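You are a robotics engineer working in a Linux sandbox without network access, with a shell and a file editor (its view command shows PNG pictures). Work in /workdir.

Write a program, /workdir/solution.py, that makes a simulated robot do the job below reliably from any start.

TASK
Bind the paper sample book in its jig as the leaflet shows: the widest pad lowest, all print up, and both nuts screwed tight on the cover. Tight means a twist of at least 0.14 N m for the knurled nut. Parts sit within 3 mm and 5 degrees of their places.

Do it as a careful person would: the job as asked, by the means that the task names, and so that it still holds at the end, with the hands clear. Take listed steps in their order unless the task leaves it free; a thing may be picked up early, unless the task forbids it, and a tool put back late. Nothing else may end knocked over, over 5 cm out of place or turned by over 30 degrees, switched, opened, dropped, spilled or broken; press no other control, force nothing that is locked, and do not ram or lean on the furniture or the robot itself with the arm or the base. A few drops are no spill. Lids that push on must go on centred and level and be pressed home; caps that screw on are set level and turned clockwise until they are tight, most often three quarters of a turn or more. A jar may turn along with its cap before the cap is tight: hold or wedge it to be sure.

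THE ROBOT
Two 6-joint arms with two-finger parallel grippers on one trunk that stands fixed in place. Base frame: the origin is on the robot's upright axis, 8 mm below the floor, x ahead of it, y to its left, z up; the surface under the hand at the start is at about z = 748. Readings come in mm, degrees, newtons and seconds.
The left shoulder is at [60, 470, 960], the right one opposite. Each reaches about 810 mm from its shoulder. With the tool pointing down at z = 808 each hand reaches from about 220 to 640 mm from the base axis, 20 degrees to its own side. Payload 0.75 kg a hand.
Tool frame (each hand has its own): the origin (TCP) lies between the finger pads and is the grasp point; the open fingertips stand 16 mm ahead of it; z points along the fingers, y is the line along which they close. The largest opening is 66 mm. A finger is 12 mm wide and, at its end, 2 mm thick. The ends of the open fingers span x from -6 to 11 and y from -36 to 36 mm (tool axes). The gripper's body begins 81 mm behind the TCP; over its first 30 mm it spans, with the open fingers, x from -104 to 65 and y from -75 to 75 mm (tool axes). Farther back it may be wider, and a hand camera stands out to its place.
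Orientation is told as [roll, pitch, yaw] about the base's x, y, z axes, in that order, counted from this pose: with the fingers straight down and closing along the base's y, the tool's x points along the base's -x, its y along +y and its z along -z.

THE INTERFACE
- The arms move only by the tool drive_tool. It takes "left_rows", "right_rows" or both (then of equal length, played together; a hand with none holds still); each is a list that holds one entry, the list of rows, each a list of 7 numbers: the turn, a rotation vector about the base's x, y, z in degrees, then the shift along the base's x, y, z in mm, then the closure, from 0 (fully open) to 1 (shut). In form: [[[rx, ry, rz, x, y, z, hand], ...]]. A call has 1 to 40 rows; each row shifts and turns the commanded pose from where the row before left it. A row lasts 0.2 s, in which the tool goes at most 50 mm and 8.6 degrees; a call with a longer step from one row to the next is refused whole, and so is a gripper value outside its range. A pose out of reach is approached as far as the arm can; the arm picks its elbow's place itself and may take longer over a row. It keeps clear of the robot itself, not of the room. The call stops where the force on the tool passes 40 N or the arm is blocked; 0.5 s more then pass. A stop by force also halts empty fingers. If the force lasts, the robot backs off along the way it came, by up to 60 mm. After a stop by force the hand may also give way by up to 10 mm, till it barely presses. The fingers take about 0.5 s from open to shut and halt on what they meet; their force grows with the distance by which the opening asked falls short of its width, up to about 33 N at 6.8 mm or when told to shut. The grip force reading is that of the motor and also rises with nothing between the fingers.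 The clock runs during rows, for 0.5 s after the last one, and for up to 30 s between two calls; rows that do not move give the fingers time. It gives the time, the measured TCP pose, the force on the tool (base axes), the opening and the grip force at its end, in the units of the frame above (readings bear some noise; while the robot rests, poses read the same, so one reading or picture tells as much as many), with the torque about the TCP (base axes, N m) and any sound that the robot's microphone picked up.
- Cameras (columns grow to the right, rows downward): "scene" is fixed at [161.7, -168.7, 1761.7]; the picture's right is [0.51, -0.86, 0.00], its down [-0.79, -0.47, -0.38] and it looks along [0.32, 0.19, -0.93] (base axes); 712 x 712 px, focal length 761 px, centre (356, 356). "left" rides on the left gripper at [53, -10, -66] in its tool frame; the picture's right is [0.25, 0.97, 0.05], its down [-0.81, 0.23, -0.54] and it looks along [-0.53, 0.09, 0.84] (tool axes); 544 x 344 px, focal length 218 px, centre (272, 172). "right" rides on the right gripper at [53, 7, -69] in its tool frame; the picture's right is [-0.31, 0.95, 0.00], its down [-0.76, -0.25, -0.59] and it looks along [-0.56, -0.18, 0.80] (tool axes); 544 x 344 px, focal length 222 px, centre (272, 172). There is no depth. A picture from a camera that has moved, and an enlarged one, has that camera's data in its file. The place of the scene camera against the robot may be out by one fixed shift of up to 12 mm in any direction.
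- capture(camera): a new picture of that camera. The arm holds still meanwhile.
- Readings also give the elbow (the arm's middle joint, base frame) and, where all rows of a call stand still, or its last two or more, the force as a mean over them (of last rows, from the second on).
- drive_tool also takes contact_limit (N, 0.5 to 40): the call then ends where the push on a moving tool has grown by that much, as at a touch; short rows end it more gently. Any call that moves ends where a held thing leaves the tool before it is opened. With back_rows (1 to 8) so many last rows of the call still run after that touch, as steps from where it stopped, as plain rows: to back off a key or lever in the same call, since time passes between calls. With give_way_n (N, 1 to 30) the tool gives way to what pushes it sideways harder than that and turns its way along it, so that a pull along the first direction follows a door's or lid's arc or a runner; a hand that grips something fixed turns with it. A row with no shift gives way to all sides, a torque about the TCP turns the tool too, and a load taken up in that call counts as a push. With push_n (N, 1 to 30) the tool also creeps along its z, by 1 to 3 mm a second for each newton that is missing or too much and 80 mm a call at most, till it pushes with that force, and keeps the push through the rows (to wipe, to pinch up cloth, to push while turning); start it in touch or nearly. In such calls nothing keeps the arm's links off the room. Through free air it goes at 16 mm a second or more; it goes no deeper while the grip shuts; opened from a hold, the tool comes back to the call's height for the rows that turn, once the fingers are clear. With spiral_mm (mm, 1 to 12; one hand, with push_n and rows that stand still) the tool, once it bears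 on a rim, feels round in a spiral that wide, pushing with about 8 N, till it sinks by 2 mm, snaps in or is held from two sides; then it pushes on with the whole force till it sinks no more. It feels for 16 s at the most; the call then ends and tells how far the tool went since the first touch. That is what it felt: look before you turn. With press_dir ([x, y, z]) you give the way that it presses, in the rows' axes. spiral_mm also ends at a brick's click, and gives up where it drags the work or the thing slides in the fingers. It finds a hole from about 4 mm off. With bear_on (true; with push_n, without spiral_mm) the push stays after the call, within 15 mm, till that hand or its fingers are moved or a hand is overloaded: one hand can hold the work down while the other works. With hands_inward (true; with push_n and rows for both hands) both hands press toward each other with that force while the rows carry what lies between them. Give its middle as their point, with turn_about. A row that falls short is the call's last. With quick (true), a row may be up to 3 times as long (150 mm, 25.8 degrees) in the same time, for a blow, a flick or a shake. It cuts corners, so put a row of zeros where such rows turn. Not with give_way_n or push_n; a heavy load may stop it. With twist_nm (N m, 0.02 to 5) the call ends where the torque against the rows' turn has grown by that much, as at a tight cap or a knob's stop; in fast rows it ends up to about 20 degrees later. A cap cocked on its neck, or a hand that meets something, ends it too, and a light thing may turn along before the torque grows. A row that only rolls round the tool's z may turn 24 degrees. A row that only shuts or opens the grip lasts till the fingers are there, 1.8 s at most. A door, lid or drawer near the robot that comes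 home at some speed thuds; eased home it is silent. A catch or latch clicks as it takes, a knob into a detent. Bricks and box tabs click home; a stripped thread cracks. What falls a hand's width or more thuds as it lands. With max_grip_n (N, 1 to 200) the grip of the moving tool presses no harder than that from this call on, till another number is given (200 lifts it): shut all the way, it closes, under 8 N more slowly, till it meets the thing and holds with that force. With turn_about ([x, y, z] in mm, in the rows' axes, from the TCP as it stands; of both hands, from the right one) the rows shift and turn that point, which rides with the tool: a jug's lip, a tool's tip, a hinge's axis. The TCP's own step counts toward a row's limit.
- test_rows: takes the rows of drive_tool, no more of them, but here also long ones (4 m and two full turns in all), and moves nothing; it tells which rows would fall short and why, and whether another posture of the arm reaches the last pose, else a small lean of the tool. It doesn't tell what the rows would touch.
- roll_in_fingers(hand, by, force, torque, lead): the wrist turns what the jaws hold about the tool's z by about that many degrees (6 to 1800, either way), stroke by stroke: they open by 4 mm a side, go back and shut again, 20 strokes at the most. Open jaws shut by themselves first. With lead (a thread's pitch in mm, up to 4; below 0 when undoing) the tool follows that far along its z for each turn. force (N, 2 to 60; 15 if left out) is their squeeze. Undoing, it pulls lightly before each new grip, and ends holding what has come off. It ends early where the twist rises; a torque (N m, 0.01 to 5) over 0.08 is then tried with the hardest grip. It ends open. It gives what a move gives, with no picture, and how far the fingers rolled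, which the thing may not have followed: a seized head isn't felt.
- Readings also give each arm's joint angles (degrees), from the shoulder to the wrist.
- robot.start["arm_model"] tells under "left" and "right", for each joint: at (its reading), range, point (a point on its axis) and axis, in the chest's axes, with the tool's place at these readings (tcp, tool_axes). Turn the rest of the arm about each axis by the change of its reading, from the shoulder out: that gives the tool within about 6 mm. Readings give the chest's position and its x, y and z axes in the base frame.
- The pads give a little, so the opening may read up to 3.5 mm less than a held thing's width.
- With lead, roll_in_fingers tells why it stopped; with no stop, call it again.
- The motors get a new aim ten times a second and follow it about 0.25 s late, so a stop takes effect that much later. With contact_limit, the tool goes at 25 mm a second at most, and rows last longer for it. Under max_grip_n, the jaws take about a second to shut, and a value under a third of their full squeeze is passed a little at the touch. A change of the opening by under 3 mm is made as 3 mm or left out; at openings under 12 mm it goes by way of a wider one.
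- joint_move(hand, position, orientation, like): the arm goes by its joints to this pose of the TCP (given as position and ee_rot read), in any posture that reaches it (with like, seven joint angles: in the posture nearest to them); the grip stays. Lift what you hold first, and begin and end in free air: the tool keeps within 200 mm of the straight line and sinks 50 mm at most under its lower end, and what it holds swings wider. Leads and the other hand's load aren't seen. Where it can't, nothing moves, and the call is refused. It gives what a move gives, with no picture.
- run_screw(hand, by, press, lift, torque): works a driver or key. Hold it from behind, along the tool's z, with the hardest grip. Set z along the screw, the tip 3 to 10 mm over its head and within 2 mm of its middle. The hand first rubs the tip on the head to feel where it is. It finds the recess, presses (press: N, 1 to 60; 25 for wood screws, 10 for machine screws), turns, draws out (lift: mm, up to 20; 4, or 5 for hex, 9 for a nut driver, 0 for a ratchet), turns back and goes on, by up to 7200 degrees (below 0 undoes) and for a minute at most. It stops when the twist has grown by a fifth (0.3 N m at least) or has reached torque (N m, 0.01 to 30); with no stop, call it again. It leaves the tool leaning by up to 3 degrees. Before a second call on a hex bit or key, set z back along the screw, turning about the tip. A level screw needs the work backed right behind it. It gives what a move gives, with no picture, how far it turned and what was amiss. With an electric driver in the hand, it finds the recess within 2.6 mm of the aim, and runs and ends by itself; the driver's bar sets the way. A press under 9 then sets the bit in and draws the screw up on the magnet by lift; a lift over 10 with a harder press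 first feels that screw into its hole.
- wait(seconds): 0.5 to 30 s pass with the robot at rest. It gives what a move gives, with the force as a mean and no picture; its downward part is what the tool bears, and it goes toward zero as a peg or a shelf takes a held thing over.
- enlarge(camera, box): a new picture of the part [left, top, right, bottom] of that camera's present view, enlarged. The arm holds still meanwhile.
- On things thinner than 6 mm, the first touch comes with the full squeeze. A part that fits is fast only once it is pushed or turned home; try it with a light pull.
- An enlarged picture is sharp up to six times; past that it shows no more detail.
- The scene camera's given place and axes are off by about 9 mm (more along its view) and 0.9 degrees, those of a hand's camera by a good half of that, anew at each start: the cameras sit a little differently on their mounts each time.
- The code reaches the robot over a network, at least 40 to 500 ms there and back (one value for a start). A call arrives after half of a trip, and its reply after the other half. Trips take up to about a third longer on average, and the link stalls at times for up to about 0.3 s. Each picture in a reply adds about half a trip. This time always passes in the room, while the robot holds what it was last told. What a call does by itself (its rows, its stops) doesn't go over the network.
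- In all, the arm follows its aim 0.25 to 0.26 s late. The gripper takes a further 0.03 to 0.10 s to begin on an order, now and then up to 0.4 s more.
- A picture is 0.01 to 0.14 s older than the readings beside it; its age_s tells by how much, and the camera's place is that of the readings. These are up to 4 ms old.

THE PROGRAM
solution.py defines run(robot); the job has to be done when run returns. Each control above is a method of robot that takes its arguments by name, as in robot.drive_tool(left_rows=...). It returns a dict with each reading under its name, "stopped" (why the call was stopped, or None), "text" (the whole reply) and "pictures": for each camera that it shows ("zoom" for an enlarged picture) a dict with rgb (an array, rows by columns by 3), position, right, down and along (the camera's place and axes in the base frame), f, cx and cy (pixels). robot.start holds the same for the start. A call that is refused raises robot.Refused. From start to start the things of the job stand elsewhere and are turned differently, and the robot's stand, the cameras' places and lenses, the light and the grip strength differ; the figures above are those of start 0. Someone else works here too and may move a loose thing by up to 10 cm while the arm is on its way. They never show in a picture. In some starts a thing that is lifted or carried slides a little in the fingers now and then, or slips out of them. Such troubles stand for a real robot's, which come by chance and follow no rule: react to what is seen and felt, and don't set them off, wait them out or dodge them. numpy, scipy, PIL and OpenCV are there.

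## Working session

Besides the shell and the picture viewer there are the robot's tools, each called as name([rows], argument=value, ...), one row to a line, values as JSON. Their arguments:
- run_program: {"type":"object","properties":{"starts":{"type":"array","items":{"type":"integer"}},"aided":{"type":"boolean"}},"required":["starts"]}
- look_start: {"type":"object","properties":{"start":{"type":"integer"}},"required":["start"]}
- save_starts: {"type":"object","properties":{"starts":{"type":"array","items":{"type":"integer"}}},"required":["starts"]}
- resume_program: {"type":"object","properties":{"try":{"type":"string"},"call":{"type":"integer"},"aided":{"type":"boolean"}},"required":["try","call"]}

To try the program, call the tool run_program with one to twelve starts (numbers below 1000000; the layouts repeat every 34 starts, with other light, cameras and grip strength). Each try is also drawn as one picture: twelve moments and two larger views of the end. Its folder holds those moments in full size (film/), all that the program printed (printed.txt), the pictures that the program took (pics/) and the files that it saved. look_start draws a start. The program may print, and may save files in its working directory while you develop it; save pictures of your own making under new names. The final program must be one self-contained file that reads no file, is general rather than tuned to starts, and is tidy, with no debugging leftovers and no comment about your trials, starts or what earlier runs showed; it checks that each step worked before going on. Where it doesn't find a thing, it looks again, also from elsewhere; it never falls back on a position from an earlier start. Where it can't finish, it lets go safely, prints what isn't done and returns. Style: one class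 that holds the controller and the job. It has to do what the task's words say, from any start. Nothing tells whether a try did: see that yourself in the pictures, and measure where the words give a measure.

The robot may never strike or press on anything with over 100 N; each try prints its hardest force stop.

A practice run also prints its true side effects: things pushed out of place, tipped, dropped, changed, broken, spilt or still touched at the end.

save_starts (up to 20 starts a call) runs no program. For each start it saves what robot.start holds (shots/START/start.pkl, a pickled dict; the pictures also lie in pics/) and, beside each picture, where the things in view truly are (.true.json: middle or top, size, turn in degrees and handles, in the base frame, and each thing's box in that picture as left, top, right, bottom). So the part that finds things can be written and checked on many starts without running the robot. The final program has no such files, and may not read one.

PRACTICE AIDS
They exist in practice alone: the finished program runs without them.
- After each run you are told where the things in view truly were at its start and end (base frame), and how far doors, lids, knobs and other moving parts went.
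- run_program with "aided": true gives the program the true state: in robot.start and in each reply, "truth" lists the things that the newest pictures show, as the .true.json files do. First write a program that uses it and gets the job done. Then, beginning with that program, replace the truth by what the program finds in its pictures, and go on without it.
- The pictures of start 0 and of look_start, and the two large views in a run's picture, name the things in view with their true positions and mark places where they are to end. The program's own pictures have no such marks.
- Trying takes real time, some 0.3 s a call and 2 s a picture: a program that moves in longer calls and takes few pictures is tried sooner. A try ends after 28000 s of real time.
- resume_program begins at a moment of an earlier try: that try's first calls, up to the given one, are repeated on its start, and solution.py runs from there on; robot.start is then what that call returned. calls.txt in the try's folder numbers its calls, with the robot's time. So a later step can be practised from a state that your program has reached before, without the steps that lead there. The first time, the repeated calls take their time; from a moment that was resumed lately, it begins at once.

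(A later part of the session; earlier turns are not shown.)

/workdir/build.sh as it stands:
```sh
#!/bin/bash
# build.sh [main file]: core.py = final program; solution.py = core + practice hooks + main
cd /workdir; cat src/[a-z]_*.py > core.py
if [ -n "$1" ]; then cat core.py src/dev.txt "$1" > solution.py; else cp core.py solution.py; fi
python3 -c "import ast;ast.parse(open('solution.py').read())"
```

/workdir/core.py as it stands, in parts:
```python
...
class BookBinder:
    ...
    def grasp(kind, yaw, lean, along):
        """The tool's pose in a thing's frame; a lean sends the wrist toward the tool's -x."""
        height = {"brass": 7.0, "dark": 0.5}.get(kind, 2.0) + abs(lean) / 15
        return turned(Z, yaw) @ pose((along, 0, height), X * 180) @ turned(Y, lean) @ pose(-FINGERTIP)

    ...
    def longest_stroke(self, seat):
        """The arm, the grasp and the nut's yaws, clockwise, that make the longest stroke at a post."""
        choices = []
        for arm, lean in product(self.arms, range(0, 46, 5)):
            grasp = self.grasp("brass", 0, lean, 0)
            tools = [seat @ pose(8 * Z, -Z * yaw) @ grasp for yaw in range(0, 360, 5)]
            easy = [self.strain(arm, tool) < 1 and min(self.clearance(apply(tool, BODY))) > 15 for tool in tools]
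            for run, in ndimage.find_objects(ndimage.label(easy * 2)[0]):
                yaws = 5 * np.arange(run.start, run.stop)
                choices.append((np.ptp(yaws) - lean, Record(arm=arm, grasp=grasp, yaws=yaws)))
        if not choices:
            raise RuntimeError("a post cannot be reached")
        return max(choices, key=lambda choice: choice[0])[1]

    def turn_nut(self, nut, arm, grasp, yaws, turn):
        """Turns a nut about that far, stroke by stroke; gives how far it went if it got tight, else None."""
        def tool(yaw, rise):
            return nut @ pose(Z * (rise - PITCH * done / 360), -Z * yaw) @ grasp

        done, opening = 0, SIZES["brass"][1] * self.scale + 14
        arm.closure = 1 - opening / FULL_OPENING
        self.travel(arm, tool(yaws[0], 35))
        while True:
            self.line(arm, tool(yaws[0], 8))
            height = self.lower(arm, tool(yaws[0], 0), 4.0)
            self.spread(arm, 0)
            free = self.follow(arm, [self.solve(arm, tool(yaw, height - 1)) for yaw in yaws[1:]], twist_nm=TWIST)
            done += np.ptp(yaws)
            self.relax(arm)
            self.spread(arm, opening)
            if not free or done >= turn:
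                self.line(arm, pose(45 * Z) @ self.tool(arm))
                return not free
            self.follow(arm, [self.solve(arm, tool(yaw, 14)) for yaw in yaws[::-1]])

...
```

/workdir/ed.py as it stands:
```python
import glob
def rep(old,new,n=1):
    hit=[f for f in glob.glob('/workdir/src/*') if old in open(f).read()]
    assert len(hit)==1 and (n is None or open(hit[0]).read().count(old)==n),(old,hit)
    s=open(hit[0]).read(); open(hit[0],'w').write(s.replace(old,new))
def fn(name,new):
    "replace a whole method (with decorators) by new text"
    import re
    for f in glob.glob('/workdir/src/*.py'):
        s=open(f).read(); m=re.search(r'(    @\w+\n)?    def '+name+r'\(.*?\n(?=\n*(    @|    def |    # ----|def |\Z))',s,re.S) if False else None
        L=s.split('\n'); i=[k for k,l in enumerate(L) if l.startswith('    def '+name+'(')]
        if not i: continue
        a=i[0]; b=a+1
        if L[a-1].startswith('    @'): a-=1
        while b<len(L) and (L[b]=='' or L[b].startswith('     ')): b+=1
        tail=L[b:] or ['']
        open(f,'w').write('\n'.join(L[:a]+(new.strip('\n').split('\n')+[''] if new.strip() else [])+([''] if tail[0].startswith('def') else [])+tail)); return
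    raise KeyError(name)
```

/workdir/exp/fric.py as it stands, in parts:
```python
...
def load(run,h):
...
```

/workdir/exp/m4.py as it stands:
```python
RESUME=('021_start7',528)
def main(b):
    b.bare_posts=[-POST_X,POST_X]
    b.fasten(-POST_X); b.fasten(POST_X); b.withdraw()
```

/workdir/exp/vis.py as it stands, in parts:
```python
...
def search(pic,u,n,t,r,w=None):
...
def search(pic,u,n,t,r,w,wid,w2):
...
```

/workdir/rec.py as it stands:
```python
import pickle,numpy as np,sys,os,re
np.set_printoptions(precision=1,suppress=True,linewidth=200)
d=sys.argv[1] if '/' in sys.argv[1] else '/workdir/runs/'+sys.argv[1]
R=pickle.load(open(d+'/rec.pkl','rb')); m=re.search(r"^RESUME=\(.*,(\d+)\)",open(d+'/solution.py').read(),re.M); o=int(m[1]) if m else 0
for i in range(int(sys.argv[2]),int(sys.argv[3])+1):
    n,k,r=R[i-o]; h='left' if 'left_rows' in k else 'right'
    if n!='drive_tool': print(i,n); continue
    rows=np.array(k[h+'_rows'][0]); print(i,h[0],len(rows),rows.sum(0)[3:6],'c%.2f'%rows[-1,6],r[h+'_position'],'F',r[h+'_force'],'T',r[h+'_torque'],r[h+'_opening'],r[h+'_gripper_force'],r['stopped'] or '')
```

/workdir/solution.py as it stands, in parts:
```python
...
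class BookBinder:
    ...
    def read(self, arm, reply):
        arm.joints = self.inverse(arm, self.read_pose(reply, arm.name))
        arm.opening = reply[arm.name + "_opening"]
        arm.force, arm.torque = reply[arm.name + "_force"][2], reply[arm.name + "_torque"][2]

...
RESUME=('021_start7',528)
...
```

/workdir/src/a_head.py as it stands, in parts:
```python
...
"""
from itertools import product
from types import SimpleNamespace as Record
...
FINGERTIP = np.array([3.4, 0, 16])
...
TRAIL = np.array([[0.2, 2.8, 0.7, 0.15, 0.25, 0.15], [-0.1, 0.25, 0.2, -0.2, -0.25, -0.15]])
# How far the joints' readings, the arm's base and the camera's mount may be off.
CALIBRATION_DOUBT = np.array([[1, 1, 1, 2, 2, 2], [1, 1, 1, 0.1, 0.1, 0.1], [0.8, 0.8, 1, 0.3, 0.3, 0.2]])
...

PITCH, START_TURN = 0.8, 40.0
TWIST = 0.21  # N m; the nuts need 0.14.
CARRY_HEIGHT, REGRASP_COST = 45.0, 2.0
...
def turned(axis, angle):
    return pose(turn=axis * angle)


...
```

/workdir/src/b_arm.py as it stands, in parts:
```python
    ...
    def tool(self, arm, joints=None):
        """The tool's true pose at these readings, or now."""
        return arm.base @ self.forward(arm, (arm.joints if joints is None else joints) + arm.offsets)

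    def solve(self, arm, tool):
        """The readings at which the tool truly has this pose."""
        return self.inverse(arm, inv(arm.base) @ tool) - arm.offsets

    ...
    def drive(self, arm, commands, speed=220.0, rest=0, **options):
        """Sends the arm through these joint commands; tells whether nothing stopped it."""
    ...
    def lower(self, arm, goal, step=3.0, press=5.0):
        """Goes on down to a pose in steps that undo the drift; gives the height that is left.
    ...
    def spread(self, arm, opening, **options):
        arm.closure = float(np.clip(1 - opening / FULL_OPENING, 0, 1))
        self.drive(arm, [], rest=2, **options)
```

```bash
cd /workdir; cat > /tmp/e2.py <<'EOF'
import sys; sys.path.insert(0,'/workdir')
from ed import *
fn('follow','''
    def follow(self, arm, path, press=0.0, **options):
        """Leads the readings along a path, commanding each joint ahead by as much as it trails or gives."""
        path = np.array(path)
        forward = 0.5 + 0.5 * np.clip(np.diff([arm.joints, *path], axis=0) / 0.15, -1, 1)
        if press:
            forward[:, 1] = np.minimum(2 * forward[:, 1], 1)
        trail = (1 - forward) * TRAIL[0] + forward * TRAIL[1]
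        if press:
            levers = [[(self.tool(arm, joints + turn) - self.tool(arm, joints))[2, 3] for turn in np.eye(6)] for joints in path]
            trail += press * np.degrees(levers) / STIFFNESS
        return self.drive(arm, [arm.joints - 0.7 * trail[0] - 0.3 * TRAIL.mean(0), *(path - trail)], **options)
''')
rep("# How far the joints' readings,","STIFFNESS = np.array([750, 4600, 4000, 180, 650, 180])  # N mm for each degree.\n# How far the joints' readings,")
rep("from itertools import product","from functools import partial\nfrom itertools import product")
rep('''            height = self.lower(arm, tool(yaws[0], 0), 4.0)
            self.spread(arm, 0)
            free = self.follow(arm, [self.solve(arm, tool(yaw, height - 1)) for yaw in yaws[1:]], twist_nm=TWIST)
''','''            self.lower(arm, tool(yaws[0], 1), 4.0)
            self.spread(arm, 0)
            height = (self.tool(arm) - tool(yaws[0], 0))[2, 3]
            free = self.follow(arm, [self.solve(arm, tool(yaw, height)) for yaw in yaws], PRESS, twist_nm=TWIST)
''')
rep('''            grasp = self.grasp("brass", 0, lean, 0)
            tools''','''            grasp = self.grasp("brass", 0, lean, 0 if lean else FINGERTIP[0])
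            tools''')
rep("PITCH, START_TURN = 0.8, 40.0","PITCH, START_TURN = 0.8, 40.0\nPRESS = 7.0  # N; it keeps the book down in the jig while a nut is turned.")
EOF
python3 /tmp/e2.py; ./build.sh exp/m4.py; python3 mont.py 2>&1 | head -3; cat mont.py
```

```text
Traceback (most recent call last):
  File "/workdir/mont.py", line 14, in <module>
    mont(sys.argv[4:],sys.argv[1],int(sys.argv[2]),int(sys.argv[3]))
import sys,glob
from PIL import Image, ImageDraw
def mont(files,out,cols=3,w=None):
    ims=[Image.open(f).convert('RGB') if isinstance(f,str) else Image.fromarray(f) for f in files]
    w=w or ims[0].width
    ims=[i.resize((w,int(i.height*w/i.width)),Image.LANCZOS) for i in ims]
    h=max(i.height for i in ims); rows=(len(ims)+cols-1)//cols
    W=Image.new('RGB',(cols*w,rows*h))
    for k,i in enumerate(ims):
        if isinstance(files[k],str): ImageDraw.Draw(i).text((3,3),files[k].split('/')[-1],fill=(255,255,0))
        W.paste(i,((k%cols)*w,(k//cols)*h))
    W.save(out)
if __name__=='__main__':
    mont(sys.argv[4:],sys.argv[1],int(sys.argv[2]),int(sys.argv[3]))
```

resume_program(try="021_start7", call=528, aided=true)

```text
start 7: the program ran to its end; ended at 1399 s after 335 calls; force stops 0; side effects: none; picture: runs/026_start7/film.png
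truly, at the start (base frame, mm): sample pad middle [342.0, 39.0, 744.0], turned 61.0 degrees; sample pad middle [392.0, 264.0, 757.0], turned 99.0 degrees; sample pad middle [641.0, 364.0, 744.0], turned -81.0 degrees; sample pad middle [439.0, -324.0, 753.0], turned -138.0 degrees; front cover middle [546.0, -44.0, 741.0], turned 77.0 degrees; knurled nut middle [391.0, 6.0, 746.0], turned 143.0 degrees; knurled nut middle [606.0, -271.0, 746.0], turned 52.0 degrees; paper rest middle [448.0, 324.0, 745.0], turned -88.0 degrees; back board middle [462.0, 41.0, 774.0], turned -91.0 degrees; paper rest middle [429.0, -216.0, 745.0], turned -125.0 degrees; leaflet middle [722.0, 27.0, 873.0], turned -92.0 degrees
truly, at the end (base frame, mm): sample pad middle [462.0, 42.0, 755.0], turned -91.0 degrees; sample pad middle [464.0, 41.0, 765.0], turned -91.0 degrees; sample pad middle [467.0, 41.0, 775.0], turned -91.0 degrees; sample pad middle [470.0, 41.0, 784.0], turned -91.0 degrees; front cover middle [473.0, 41.0, 791.0], turned -91.0 degrees; knurled nut middle [479.0, 95.0, 800.0], turned -59.0 degrees; knurled nut middle [485.0, -1.0, 803.0], turned 155.0 degrees; back board middle [462.0, 42.0, 774.0], turned -91.0 degrees; paper rest middle [448.0, 324.0, 745.0], turned -88.0 degrees; leaflet middle [722.0, 27.0, 873.0], turned -92.0 degrees; dinosaur skull middle [444.0, -568.0, 766.0], turned -119.0 degrees; horn piece middle [399.0, -650.0, 771.0], turned -119.0 degrees; neck frill middle [476.0, -626.0, 782.0], turned -119.0 degrees; small leg frame middle [524.0, -653.0, 795.0], turned -119.0 degrees; paper rest middle [431.0, -214.0, 745.0], turned -125.0 degrees; leg holder middle [500.0, -639.0, 746.0], turned -119.0 degrees
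EXC RuntimeError('the nut was not found')
```

```bash
cd /workdir; grep -v "nut lower\|nut relax" $(./L)/log.txt | cut -c1-170 | tail -150
```

```text
[570 760s] TURN left lean 0 e 3 flip 0 [325 660] 1244.8958913112813
[572 766s]      nut follow [-0.94  1.34  9.01] tilt [-0.37 -0.19] yaw -35 lag2 -0.12 F [2.2, -1.9, 3.4] T -0.04 35.9
[574 768s]      nut spread [-2.2  -1.92  0.3 ] tilt [0.69 0.23] yaw -35 lag2 0.26 F [-7.4, 6.7, 0.5] T -0.03 19.9
[576 784s]      nut follow [-1.52 -0.69 -2.03] tilt [0.23 0.33] yaw -60 lag2 -0.42 F [6.0, -4.5, 12.9] T 0.0 19.9
[578 786s]      nut spread [-1.72 -0.79 -2.63] tilt [0.23 0.34] yaw -60 lag2 0.24 F [2.8, -2.1, 3.3] T 0.01 34.7
[580 801s]      nut follow [-2.47 -1.44  8.38] tilt [0.44 0.56] yaw -35 lag2 1.88 F [3.5, -2.7, -0.8] T -0.01 34.7
[581 802s]      nut follow [-1.39 -0.18  7.76] tilt [0.25 0.15] yaw -35 lag2 0.93 F [-3.0, 3.0, 0.6] T -0.02 34.7
[585 806s]      nut spread [-0.28 -0.52 -4.14] tilt [0.1  0.17] yaw -35 lag2 0.35 F [3.1, -2.2, 1.2] T -0.02 19.9
[587 823s]      nut follow [-0.68 -0.39 -5.84] tilt [0.09 0.07] yaw -60 lag2 -0.55 F [-0.3, 0.6, 7.7] T 0.03 19.9
[589 825s]      nut spread [-2.57 -2.11 -8.61] tilt [0.31 0.29] yaw -60 lag2 0.13 F [2.2, -1.5, 2.7] T -0.01 35.9
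[591 840s]      nut follow [-2.01 -2.46  6.88] tilt [0.31 0.58] yaw -34 lag2 1.74 F [-1.5, 1.8, -1.8] T -0.01 35.9
[592 841s]      nut follow [-0.13  0.99  7.02] tilt [-0.18 -0.28] yaw -34 lag2 0.05 F [-4.2, 3.1, 1.0] T -0.03 35.9
[595 844s]      nut spread [-0.92  0.25 -2.14] tilt [0.23 0.01] yaw -35 lag2 0.28 F [0.2, 1.1, 0.8] T -0.03 19.9
[597 861s]      nut follow [-1.09 -0.43 -4.54] tilt [0.13 0.16] yaw -60 lag2 -0.47 F [0.5, 1.0, 12.0] T 0.04 19.9
[599 863s]      nut spread [-1.54 -0.85 -5.03] tilt [0.27 0.21] yaw -59 lag2 0.25 F [2.9, -2.3, 2.5] T 0.01 35.9
[601 878s]      nut follow [-1.09 -1.23  5.17] tilt [0.23 0.53] yaw -34 lag2 2.12 F [1.9, -2.3, -2.4] T 0.02 35.9
[602 879s]      nut follow [-1.4  -0.4   3.56] tilt [0.24 0.16] yaw -34 lag2 2.93 F [8.7, -7.4, -2.2] T -0.06 35.9
[605 882s]      nut spread [-1.92 -0.67 -2.73] tilt [0.22 0.01] yaw -35 lag2 0.08 F [-6.3, 5.4, -0.5] T 0.01 19.9
[607 898s]      nut follow [-1.09 -0.43 -4.64] tilt [0.13 0.17] yaw -60 lag2 -0.51 F [0.6, -0.3, 8.5] T 0.03 19.9
[609 901s]      nut spread [-2.37 -1.5  -7.42] tilt [0.31 0.3 ] yaw -59 lag2 0.27 F [3.1, -4.0, 2.0] T 0.02 34.7
[610 902s]      nut follow [-3.99 -3.3  34.68] tilt [0.52 0.65] yaw -59 lag2 2.72 F [-1.0, 1.1, -5.0] T -0.01 34.7
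[610 902s] TURNED False
[615 909s]   fit 14 sight_jig share 0.63 hits 87 moved [-0.28  0.2   0.35  0.05  0.04 -0.07]
[616 909s]   fit 15 view_book share 0.42 hits 47 moved [-0.06 -0.22  0.    0.    0.    0.23]
[616 909s] BOARD [-0.06 -0.22  0.    0.    0.    0.23]
[616 909s]   fit 16 check_seat share 0.93 hits 128 moved [-0.02  0.8  -0.48 -1.38  0.12 -0.  ]
[616 909s] SEAT brass [-0.02  0.8   2.52 -1.38  0.12 -0.  ]
[616 909s] TURN left lean 0 e 3 flip 0 [325 660] 347.6679885782539
[619 923s]      nut follow [0.93 0.05 9.47] tilt [-0.32 -0.27] yaw -34 lag2 -0.11 F [1.8, -1.3, 1.9] T 0.0 34.7
[622 926s]      nut spread [-1.87 -1.81 -2.26] tilt [0.36 0.48] yaw -35 lag2 0.07 F [-3.9, 2.0, 1.4] T -0.01 19.9
[624 944s]      nut follow [-1.39 -1.1  -5.77] tilt [0.13 0.16] yaw -59 lag2 -0.57 F [5.2, -4.1, 11.6] T 0.0 19.9
[626 946s]      nut spread [-1.49 -1.1  -5.77] tilt [0.13 0.16] yaw -59 lag2 0.24 F [-4.0, 4.0, 1.0] T 0.02 35.9
[628 961s]      nut follow [-1.45 -1.68  5.32] tilt [0.14 0.46] yaw -34 lag2 1.95 F [3.9, -4.5, -2.6] T -0.02 35.9
[629 962s]      nut follow [-1.12 -0.8   4.91] tilt [0.04 0.26] yaw -34 lag2 1.63 F [-4.5, 3.1, -1.9] T -0.04 35.9
[633 966s]      nut spread [ 1.22  2.   -0.23] tilt [-0.42 -0.48] yaw -35 lag2 -0.09 F [2.6, -2.1, 4.1] T 0.0 19.5
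[635 981s]      nut follow [ 0.19  0.9  -2.12] tilt [-0.33 -0.27] yaw -59 lag2 -0.68 F [2.3, -1.6, 6.3] T 0.06 19.5
[637 983s]      nut spread [-0.01  0.88 -2.52] tilt [-0.34 -0.25] yaw -59 lag2 0.25 F [3.2, -2.9, 1.9] T 0.01 35.5
[638 985s]      nut follow [-2.1  -0.63 38.67] tilt [-0.2 -0.2] yaw -58 lag2 2.45 F [-0.1, 0.5, -4.9] T 0.01 35.5
[638 985s] TURNED False
[643 992s]   fit 18 sight_jig share 0.61 hits 85 moved [-0.08  0.04  0.15  0.11 -0.05 -0.08]
[644 992s]   fit 19 view_book share 0.38 hits 42 moved [-0.51  0.04  0.   -0.   -0.   -0.3 ]
[644 992s] BOARD [-0.51  0.04  0.   -0.   -0.   -0.3 ]
[644 992s]   fit 20 check_seat share 0.98 hits 134 moved [-0.75 -0.93 -2.47 -1.18  1.2   0.  ]
[644 992s] SEAT brass [-0.75 -0.93  0.53 -1.18  1.2   0.  ]
[644 992s] TURN left lean 0 e 3 flip 0 [325 415] 900
[647 1006s]      nut follow [ 0.41 -0.1   8.95] tilt [-0.15  0.01] yaw -34 lag2 0.14 F [0.6, -0.2, 2.3] T 0.03 35.5
[650 1009s]      nut spread [0.31 0.3  0.25] tilt [-0.23 -0.06] yaw -35 lag2 0.07 F [-0.7, 0.1, 3.0] T -0.03 19.9
[651 1014s]      nut follow [-0.03  0.72 -0.65] tilt [-0.17 -0.14] yaw 56 lag2 -0.61 F [-3.1, 3.4, 7.1] T 0.02 19.9
[653 1017s]      nut spread [-0.35  0.94 -0.45] tilt [-0.11 -0.21] yaw 56 lag2 0.21 F [-3.9, 4.1, 0.3] T -0.02 34.7
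[654 1022s]      nut follow [-1.55 -1.11  7.49] tilt [0.28 0.45] yaw -34 lag2 2.02 F [4.7, -6.0, -0.7] T 0.03 34.7
[655 1022s]      nut follow [-0.66  0.13  7.16] tilt [0.01 0.13] yaw -34 lag2 2.17 F [2.0, -2.3, -0.8] T -0.05 34.7
[659 1026s]      nut spread [-0.95 -0.39 -3.12] tilt [0.15 0.09] yaw -35 lag2 0.26 F [2.1, 0.0, 1.5] T -0.03 19.9
[660 1031s]      nut follow [-0.68  1.72 -3.54] tilt [-0.11 -0.21] yaw 56 lag2 -0.58 F [-3.8, 2.8, 6.4] T -0.01 19.9
[662 1034s]      nut spread [-0.9   1.95 -3.34] tilt [-0.06 -0.28] yaw 56 lag2 0.22 F [-2.5, 2.9, -0.8] T -0.01 34.7
[663 1039s]      nut follow [-3.14 -1.31  8.01] tilt [0.52 0.62] yaw -34 lag2 1.96 F [-3.4, 2.8, -2.9] T -0.04 34.7
[664 1040s]      nut follow [-1.07  1.32  6.56] tilt [-0.03 -0.15] yaw -34 lag2 1.55 F [7.6, -8.1, -0.3] T -0.02 34.7
[668 1044s]      nut spread [-0.    0.37 -0.64] tilt [ 0.03 -0.25] yaw -35 lag2 0.03 F [2.4, -1.6, 0.8] T -0.03 19.9
   !! 669 drive_tool stopped in row 16 (left hand): the torque grew by the amount asked; the commanded pose is now the measured one []
[669 1050s]      nut follow [-0.49  0.97 -1.84] tilt [-0.05 -0.28] yaw 32 lag2 1.52 F [-2.1, 1.9, 2.0] T -0.11 19.9
[671 1052s]      nut spread [ 0.09  0.53 -1.85] tilt [-0.22 -0.19] yaw 32 lag2 1.50 F [0.0, 0.4, -0.4] T -0.05 34.7
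[672 1054s]      nut follow [-1.48 -1.3  36.75] tilt [0.14 0.4 ] yaw 32 lag2 3.22 F [-0.6, 1.3, -4.5] T 0.02 34.7
[672 1054s] TURNED True
[680 1063s]   fit 23 view_book share 0.29 hits 33 moved [ 0.14 -0.59  0.    0.    0.    0.33]
[680 1063s] BOARD [-0.52  0.03 -0.03 -0.   -0.   -0.3 ]
[680 1063s]   fit 24 check_seat share 0.94 hits 131 moved [-0.68 -1.05 -2.99 -1.5   0.27 -0.  ]
[680 1063s] SEAT brass [-0.68 -1.05  0.01 -1.5   0.27 -0.  ]
[680 1063s] TURN left lean 0 e 3 flip 0 [325 415] 900
[682 1070s]      nut follow [0.26 1.21 8.97] tilt [-0.29  0.  ] yaw -35 lag2 0.28 F [2.3, -2.1, 2.5] T 0.02 34.7
[685 1072s]      nut spread [-0.31  0.11 -0.69] tilt [ 0.36 -0.02] yaw -35 lag2 0.54 F [-3.0, 3.3, 2.4] T 0.03 19.9
   !! 686 drive_tool stopped in row 20 (left hand): the held thing left the tool; the commanded pose is now the measured one []
[686 1079s]      nut follow [10.24 -8.08 -2.15] tilt [-0.44  0.34] yaw 54 lag2 1.52 F [-4.2, 3.4, 0.1] T 0.0 0.0
[688 1081s]      nut spread [10.98 -8.79 -2.25] tilt [-0.51  0.42] yaw 54 lag2 1.54 F [-0.3, 0.2, -0.8] T 0.01 35.1
[689 1083s]      nut follow [  9.04 -10.79  36.35] tilt [-0.22  0.88] yaw 54 lag2 2.96 F [-1.4, 0.0, -3.8] T 0.02 35.1
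[689 1083s] TURNED True
[697 1093s]   fit 27 view_book share 0.29 hits 33 moved [-0.79  0.25  0.   -0.   -0.    0.24]
[697 1093s] BOARD [-0.53  0.02 -0.07 -0.   -0.   -0.29]
[697 1093s]   fit 28 check_seat share 0.94 hits 131 moved [-0.63  0.26 -2.9  -1.47 -0.09  0.  ]
[697 1093s] SEAT brass [-0.63  0.26  0.1  -1.47 -0.09  0.  ]
[697 1093s] FASTENED -55.0
[703 1108s]   fit 29 measure share 0.99 hits 146 moved [ 0.12 -0.78 -0.64 -0.06  0.36 -0.  ]
[703 1108s] PLAN brass [ 600.12 -270.78  737.41   -0.06    0.36   -0.  ] right lean 20 e 0 flip 0 cost 0.35 direct
[706 1118s]   fit 30 pick share 1.00 hits 76 moved [ 0.14  0.01 -0.6  -0.01 -0.1  -0.  ]
[708 1120s]   fit 31 pick share 0.93 hits 71 moved [0.09 0.19 0.1  0.01 0.05 0.  ]
[715 1126s]   fit 32 check_held share 0.90 hits 53 moved [ 0.27  0.16  0.4  -0.14  0.05 -0.  ]
[715 1126s] PICK brass True 19.9 [ 2.5   0.16  4.16  0.59 -0.39 -0.11]
[717 1137s]      holes [ 1.41 -3.96 31.74] lag2 1.61 Fz -0.3 follow
[718 1137s]   fit 33 check_held share 0.85 hits 52 moved [ 0.01 -0.07  0.45 -0.24  0.03 -0.  ]
[719 1138s]      holes [ 1.88 -2.73 12.23] lag2 1.16 Fz 2.8 follow
[720 1139s]      holes [0.2  0.33 5.95] lag2 1.20 Fz 2.1 lower
[721 1140s]      holes [-0.06  0.79 -0.12] lag2 0.93 Fz 5.8 lower
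[722 1141s]      holes [ 0.71  0.36 -0.3 ] lag2 0.40 Fz 8.8 lower
[723 1141s]   fit 34 check_held share 0.73 hits 43 moved [-0.47  0.08 -0.27  0.08  1.91 -0.  ]
[724 1142s]      holes [ 2.6  -0.31 -1.89] lag2 0.76 Fz 10.8 lower
[725 1142s]      holes [ 1.33 -1.38 -5.18] lag2 0.70 Fz 13.1 lower
[726 1143s]      holes [ 1.54 -1.46 -5.26] lag2 0.55 Fz 14.2 lower
[727 1143s]   fit 35 check_held share 0.85 hits 47 moved [-0.73 -0.7   2.12 -2.4  -3.02  0.01]
[727 1143s] ENGAGED True
[729 1155s]      holes [ 1.19 -1.35 -7.71] lag2 1.24 Fz 2.3 follow
[739 1175s]   fit 38 view_book share 0.50 hits 28 moved [-0.46 -0.59  0.    0.   -0.   -0.26]
[739 1175s] BOARD [-0.46 -0.59  0.    0.   -0.   -0.26]
[739 1175s]   fit 39 check_seat share 0.15 hits 21 moved [-0.22 -0.72 -3.19  6.41  2.3  -0.  ]
[739 1175s] SEAT brass None
[746 1187s]   fit 40 measure share 0.21 hits 31 moved [-1.48  0.04 -7.53  1.18  1.6   0.  ]
[751 1192s]   fit 41 measure share 0.20 hits 30 moved [ 1.43 -1.22 -4.77 -0.51 -0.55 -0.  ]
[760 1216s]   fit 42 measure share 0.21 hits 28 moved [ 0.56 -3.37  4.25 -0.12  0.22 -0.  ]
[765 1222s]   fit 43 measure share 0.21 hits 30 moved [ 0.59 -3.5   4.06  0.52  0.03 -0.  ]
[770 1229s]   fit 44 measure share 0.21 hits 29 moved [ 0.39 -3.3   4.1   0.1   0.3   0.  ]
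[791 1269s] survey; leaflet [617.31  30.   737.47  -0.    -0.   -91.78] 420.2009822229235
    blue [(0.01, [392.0, 176.0]), (0.01, [284.0, 60.0])]
    green [(0.02, [168.0, 340.0]), (0.01, [848.0, -304.0])]
    yellow [(0.07, [420.0, 78.0]), (0.04, [442.0, 324.0])]
    pink [(0.03, [442.0, 326.0]), (0.03, [420.0, 80.0])]
    dark [(0.61, [232.0, -198.0]), (0.52, [232.0, 144.0])]
    brass [(0.35, [454.0, -540.0]), (0.23, [512.0, 26.0]), (0.2, [436.0, 382.0]), (0.19, [494.0, 130.0])]
[798 1282s]   fit 45 measure share 0.27 hits 40 moved [ -1.54   0.7  -12.86  -1.05  -2.27  -0.  ]
[803 1289s]   fit 46 measure share 0.13 hits 18 moved [-0.48 -0.88  5.79  0.42  2.31  0.  ]
[809 1302s]   fit 47 measure share 0.19 hits 27 moved [ 0.46 -3.59  4.08  0.34  0.07  0.  ]
[814 1309s]   fit 48 measure share 0.21 hits 29 moved [ 0.4  -3.3   4.15  0.21  0.4  -0.  ]
[819 1316s]   fit 49 measure share 0.24 hits 34 moved [ 0.66 -3.69  3.13 -0.19  0.24 -0.  ]
[843 1364s] survey; leaflet [617.31  30.   737.47  -0.    -0.   -91.78] 420.2009822229235
    blue [(0.02, [364.0, 172.0]), (0.01, [376.0, 66.0])]
    green [(0.02, [212.0, -524.0]), (0.02, [216.0, -352.0])]
    yellow [(0.06, [420.0, 80.0]), (0.05, [442.0, 328.0])]
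    pink [(0.03, [448.0, 320.0]), (0.03, [500.0, 388.0])]
    dark [(0.62, [154.0, -390.0]), (0.5, [194.0, -232.0])]
    brass [(0.39, [454.0, -540.0]), (0.24, [494.0, 128.0]), (0.2, [468.0, 130.0]), (0.19, [484.0, -48.0])]
[848 1373s]   fit 50 measure share 0.24 hits 34 moved [ 0.59 -3.77  3.81  0.08 -0.18  0.  ]
[853 1379s]   fit 51 measure share 0.23 hits 33 moved [ 0.77 -3.96  2.74 -0.09 -0.25  0.  ]
[858 1386s]   fit 52 measure share 0.25 hits 35 moved [ 0.66 -3.49  4.22  0.67  0.28 -0.  ]
Traceback (most recent call last):
  File "solution.py", line 1215, in run
    try: main(b)
         ~~~~^^^
  File "solution.py", line 1257, in main
    b.fasten(-POST_X); b.fasten(POST_X); b.withdraw()
                       ~~~~~~~~^^^^^^^^
  File "solution.py", line 1223, in g
    r=f(b,*a,**k)
  File "solution.py", line 1083, in fasten
    nut = self.put_on("brass", post)
  File "solution.py", line 1020, in put_on
    arm, seat = self.fetch(kind, self.seat(kind, post))
                ~~~~~~~~~~^^^^^^^^^^^^^^^^^^^^^^^^^^^^^
  File "solution.py", line 948, in fetch
    place = self.find(kind, seat[:3, 3]) if place is None else place
            ~~~~~~~~~^^^^^^^^^^^^^^^^^^^
  File "solution.py", line 773, in find
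    raise RuntimeError(f"the {NAMES[kind]} was not found")
RuntimeError: the nut was not found
[863 1398s] end cpu 25
```

```bash
cd /workdir; R=$(./L); python3 mont.py pics/a.png 3 520 $R/f0718* $R/f0723* $R/f0727* $R/f0561*_7_* $R/f0739_38* $R/f0697_27* ; python3 rec.py $R 716 734; cat > tr.py <<'EOF'
import pickle,sys,re
d=sys.argv[1] if '/' in sys.argv[1] else '/workdir/runs/'+sys.argv[1]
R=pickle.load(open(d+'/rec.pkl','rb')); m=re.search(r"^RESUME=\(.*,(\d+)\)",open(d+'/solution.py').read(),re.M); o=int(m[1]) if m else 0
for i in range(int(sys.argv[2]),min(int(sys.argv[3])+1,len(R)+o)):
    T=R[i-o][2].get('truth') or []
    s=[(t['name'][:7],t['centre'],t['yaw'],t['foot_top_z']) for t in T if any(n in t['name'] for n in sys.argv[4:])]
    if s and R[i-o][0]!='drive_tool': print(i,*s)
EOF
python3 tr.py $R 716 740 nut board
```

```text
716 r 40 [-114.7  230.7   31.5] c1.00 [489.2, -35.0, 850.8] F [-8.4, -7.5, -0.2] T [0.04, -0.17, 0.01] 19.9 29.9 
717 r 5 [-11.6  15.    6. ] c1.00 [476.6, -19.3, 854.4] F [-7.1, -7.0, -0.3] T [0.06, -0.14, -0.03] 19.9 31.0 
718 enlarge
719 r 3 [ -3.1  -0.4 -27.3] c1.00 [475.7, -18.3, 834.5] F [2.6, 2.0, 2.8] T [-0.15, 0.11, 0.05] 19.9 29.7 
720 r 1 [-1.9 -1.1 -6. ] c1.00 [472.6, -19.1, 828.2] F [1.7, 2.1, 2.1] T [-0.15, 0.11, 0.0] 19.9 30.0 
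721 r 1 [-0.7 -1.  -8.2] c1.00 [472.1, -19.3, 822.1] F [2.3, 1.5, 5.8] T [-0.16, 0.13, 0.04] 19.9 30.0 
722 r 1 [-0.2 -0.7 -6.7] c1.00 [472.7, -18.8, 821.9] F [-7.5, -6.5, 8.8] T [0.09, -0.08, -0.01] 19.9 30.0 
723 enlarge
724 r 1 [ 0.2 -0.7 -2.9] c1.00 [474.0, -17.1, 820.5] F [2.3, 2.4, 10.8] T [-0.14, 0.11, 0.07] 19.9 30.1 
725 r 1 [-0.5 -1.5 -3. ] c1.00 [474.7, -19.0, 817.1] F [5.5, 2.8, 13.1] T [-0.1, 0.21, 0.02] 19.9 30.1 
726 r 1 [-0.8 -0.5 -3. ] c1.00 [474.8, -18.9, 817.0] F [4.1, 2.8, 14.2] T [-0.06, 0.21, 0.03] 19.9 30.0 
727 enlarge
728 r 40 [ 1.9 10.6 14.7] c1.00 [466.5, -9.1, 817.0] F [-7.9, -6.0, 2.0] T [0.05, 0.08, -0.04] 19.9 29.1 
729 r 10 [-2.8  1.4 -2.7] c1.00 [468.3, -12.6, 812.6] F [-6.6, -9.5, 2.3] T [0.15, -0.09, 0.02] 19.9 30.1 
730 r 1 [2.7 2.  4.7] c1.00 [469.9, -10.9, 815.5] F [-6.7, -8.3, 0.1] T [0.12, -0.17, 0.01] 19.9 30.5 
731 r 2 [0. 0. 0.] c0.50 [469.9, -10.7, 816.4] F [-7.1, -7.8, 0.6] T [0.15, -0.19, 0.01] 33.5 0.1 
732 r 4 [ 3.   2.2 68.2] c0.50 [470.9, -8.8, 859.4] F [1.8, 2.5, -3.0] T [0.15, -0.06, 0.0] 33.5 0.0 
733 r 11 [-53.5   6.3  14.9] c0.00 [419.8, -1.3, 887.0] F [5.0, 7.0, -1.3] T [-0.17, 0.17, -0.1] 65.5 0.0 
734 enlarge
718 ('knurled', [480.0, 94.0, 800.0], -60.0, [793.0, 806.0]) ('knurled', [481.0, -12.0, 840.0], 142.0, [833.0, 847.0]) ('back bo', [463.0, 42.0, 774.0], -91.0, [747.0, 801.0])
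723 ('knurled', [480.0, 94.0, 799.0], -60.0, [793.0, 806.0]) ('knurled', [476.0, -11.0, 807.0], 143.0, [800.0, 814.0]) ('back bo', [463.0, 42.0, 774.0], -91.0, [747.0, 801.0])
727 ('knurled', [479.0, 94.0, 799.0], -60.0, [793.0, 806.0]) ('knurled', [478.0, -12.0, 804.0], 148.0, [797.0, 811.0]) ('back bo', [462.0, 41.0, 774.0], -90.0, [747.0, 801.0])
734 ('knurled', [479.0, 95.0, 800.0], -59.0, [793.0, 806.0]) ('knurled', [485.0, -1.0, 803.0], 155.0, [789.0, 818.0]) ('back bo', [462.0, 42.0, 774.0], -91.0, [747.0, 801.0])
735 ('knurled', [479.0, 95.0, 800.0], -59.0, [793.0, 806.0]) ('knurled', [485.0, -1.0, 803.0], 155.0, [789.0, 818.0]) ('back bo', [462.0, 42.0, 774.0], -91.0, [747.0, 801.0])
738 ('knurled', [479.0, 95.0, 800.0], -59.0, [793.0, 806.0]) ('knurled', [485.0, -1.0, 803.0], 155.0, [789.0, 818.0]) ('back bo', [462.0, 42.0, 774.0], -91.0, [747.0, 801.0])
739 ('knurled', [479.0, 95.0, 800.0], -59.0, [793.0, 806.0]) ('knurled', [485.0, -1.0, 803.0], 155.0, [789.0, 818.0]) ('back bo', [462.0, 42.0, 774.0], -91.0, [747.0, 801.0])Traceback (most recent call last):
  File "/workdir/mont.py", line 14, in <module>
    mont(sys.argv[4:],sys.argv[1],int(sys.argv[2]),int(sys.argv[3]))
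    ~~~~^^^^^^^^^^^^^^^^^^^^^^^^^^^^^^^^^^^^^^^^^^^^^^^^^^^^^^^^^^^^
  File "/workdir/mont.py", line 4, in mont
    ims=[Image.open(f).convert('RGB') if isinstance(f,str) else Image.fromarray(f) for f in files]
         ~~~~~~~~~~^^^
    fp = builtins.open(filename, "rb")
FileNotFoundError: [Errno 2] No such file or directory: '/workdir/runs/026_start7/f0561*_7_*'
```

View /workdir/pics/a.png

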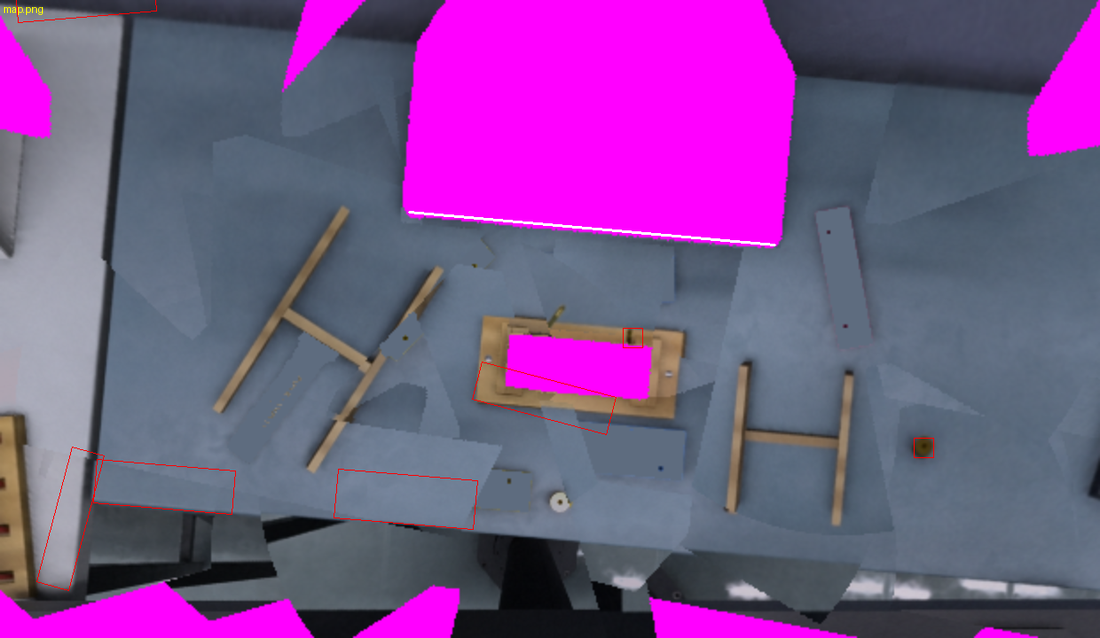

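```bash
cd /workdir; R=$(./L); python3 mont.py pics/a.png 3 520 $R/f0718* $R/f0723* $R/f0727* $R/f0739_38* $R/f0697_27* && ls $R/pics | head; ls $R/pics | grep -E "^0?(73[0-9]|69[0-9])"
```

```text
577_zoom.json
577_zoom.png
579_left.json
579_left.png
580_zoom.json
580_zoom.png
582_zoom.json
582_zoom.png
586_zoom.json
586_zoom.png
695_zoom.json
695_zoom.png
696_zoom.json
696_zoom.png
698_zoom.json
698_zoom.png
699_zoom.json
699_zoom.png
732_zoom.json
732_zoom.png
733_zoom.json
733_zoom.png
735_zoom.json
735_zoom.png
736_zoom.json
736_zoom.png
```

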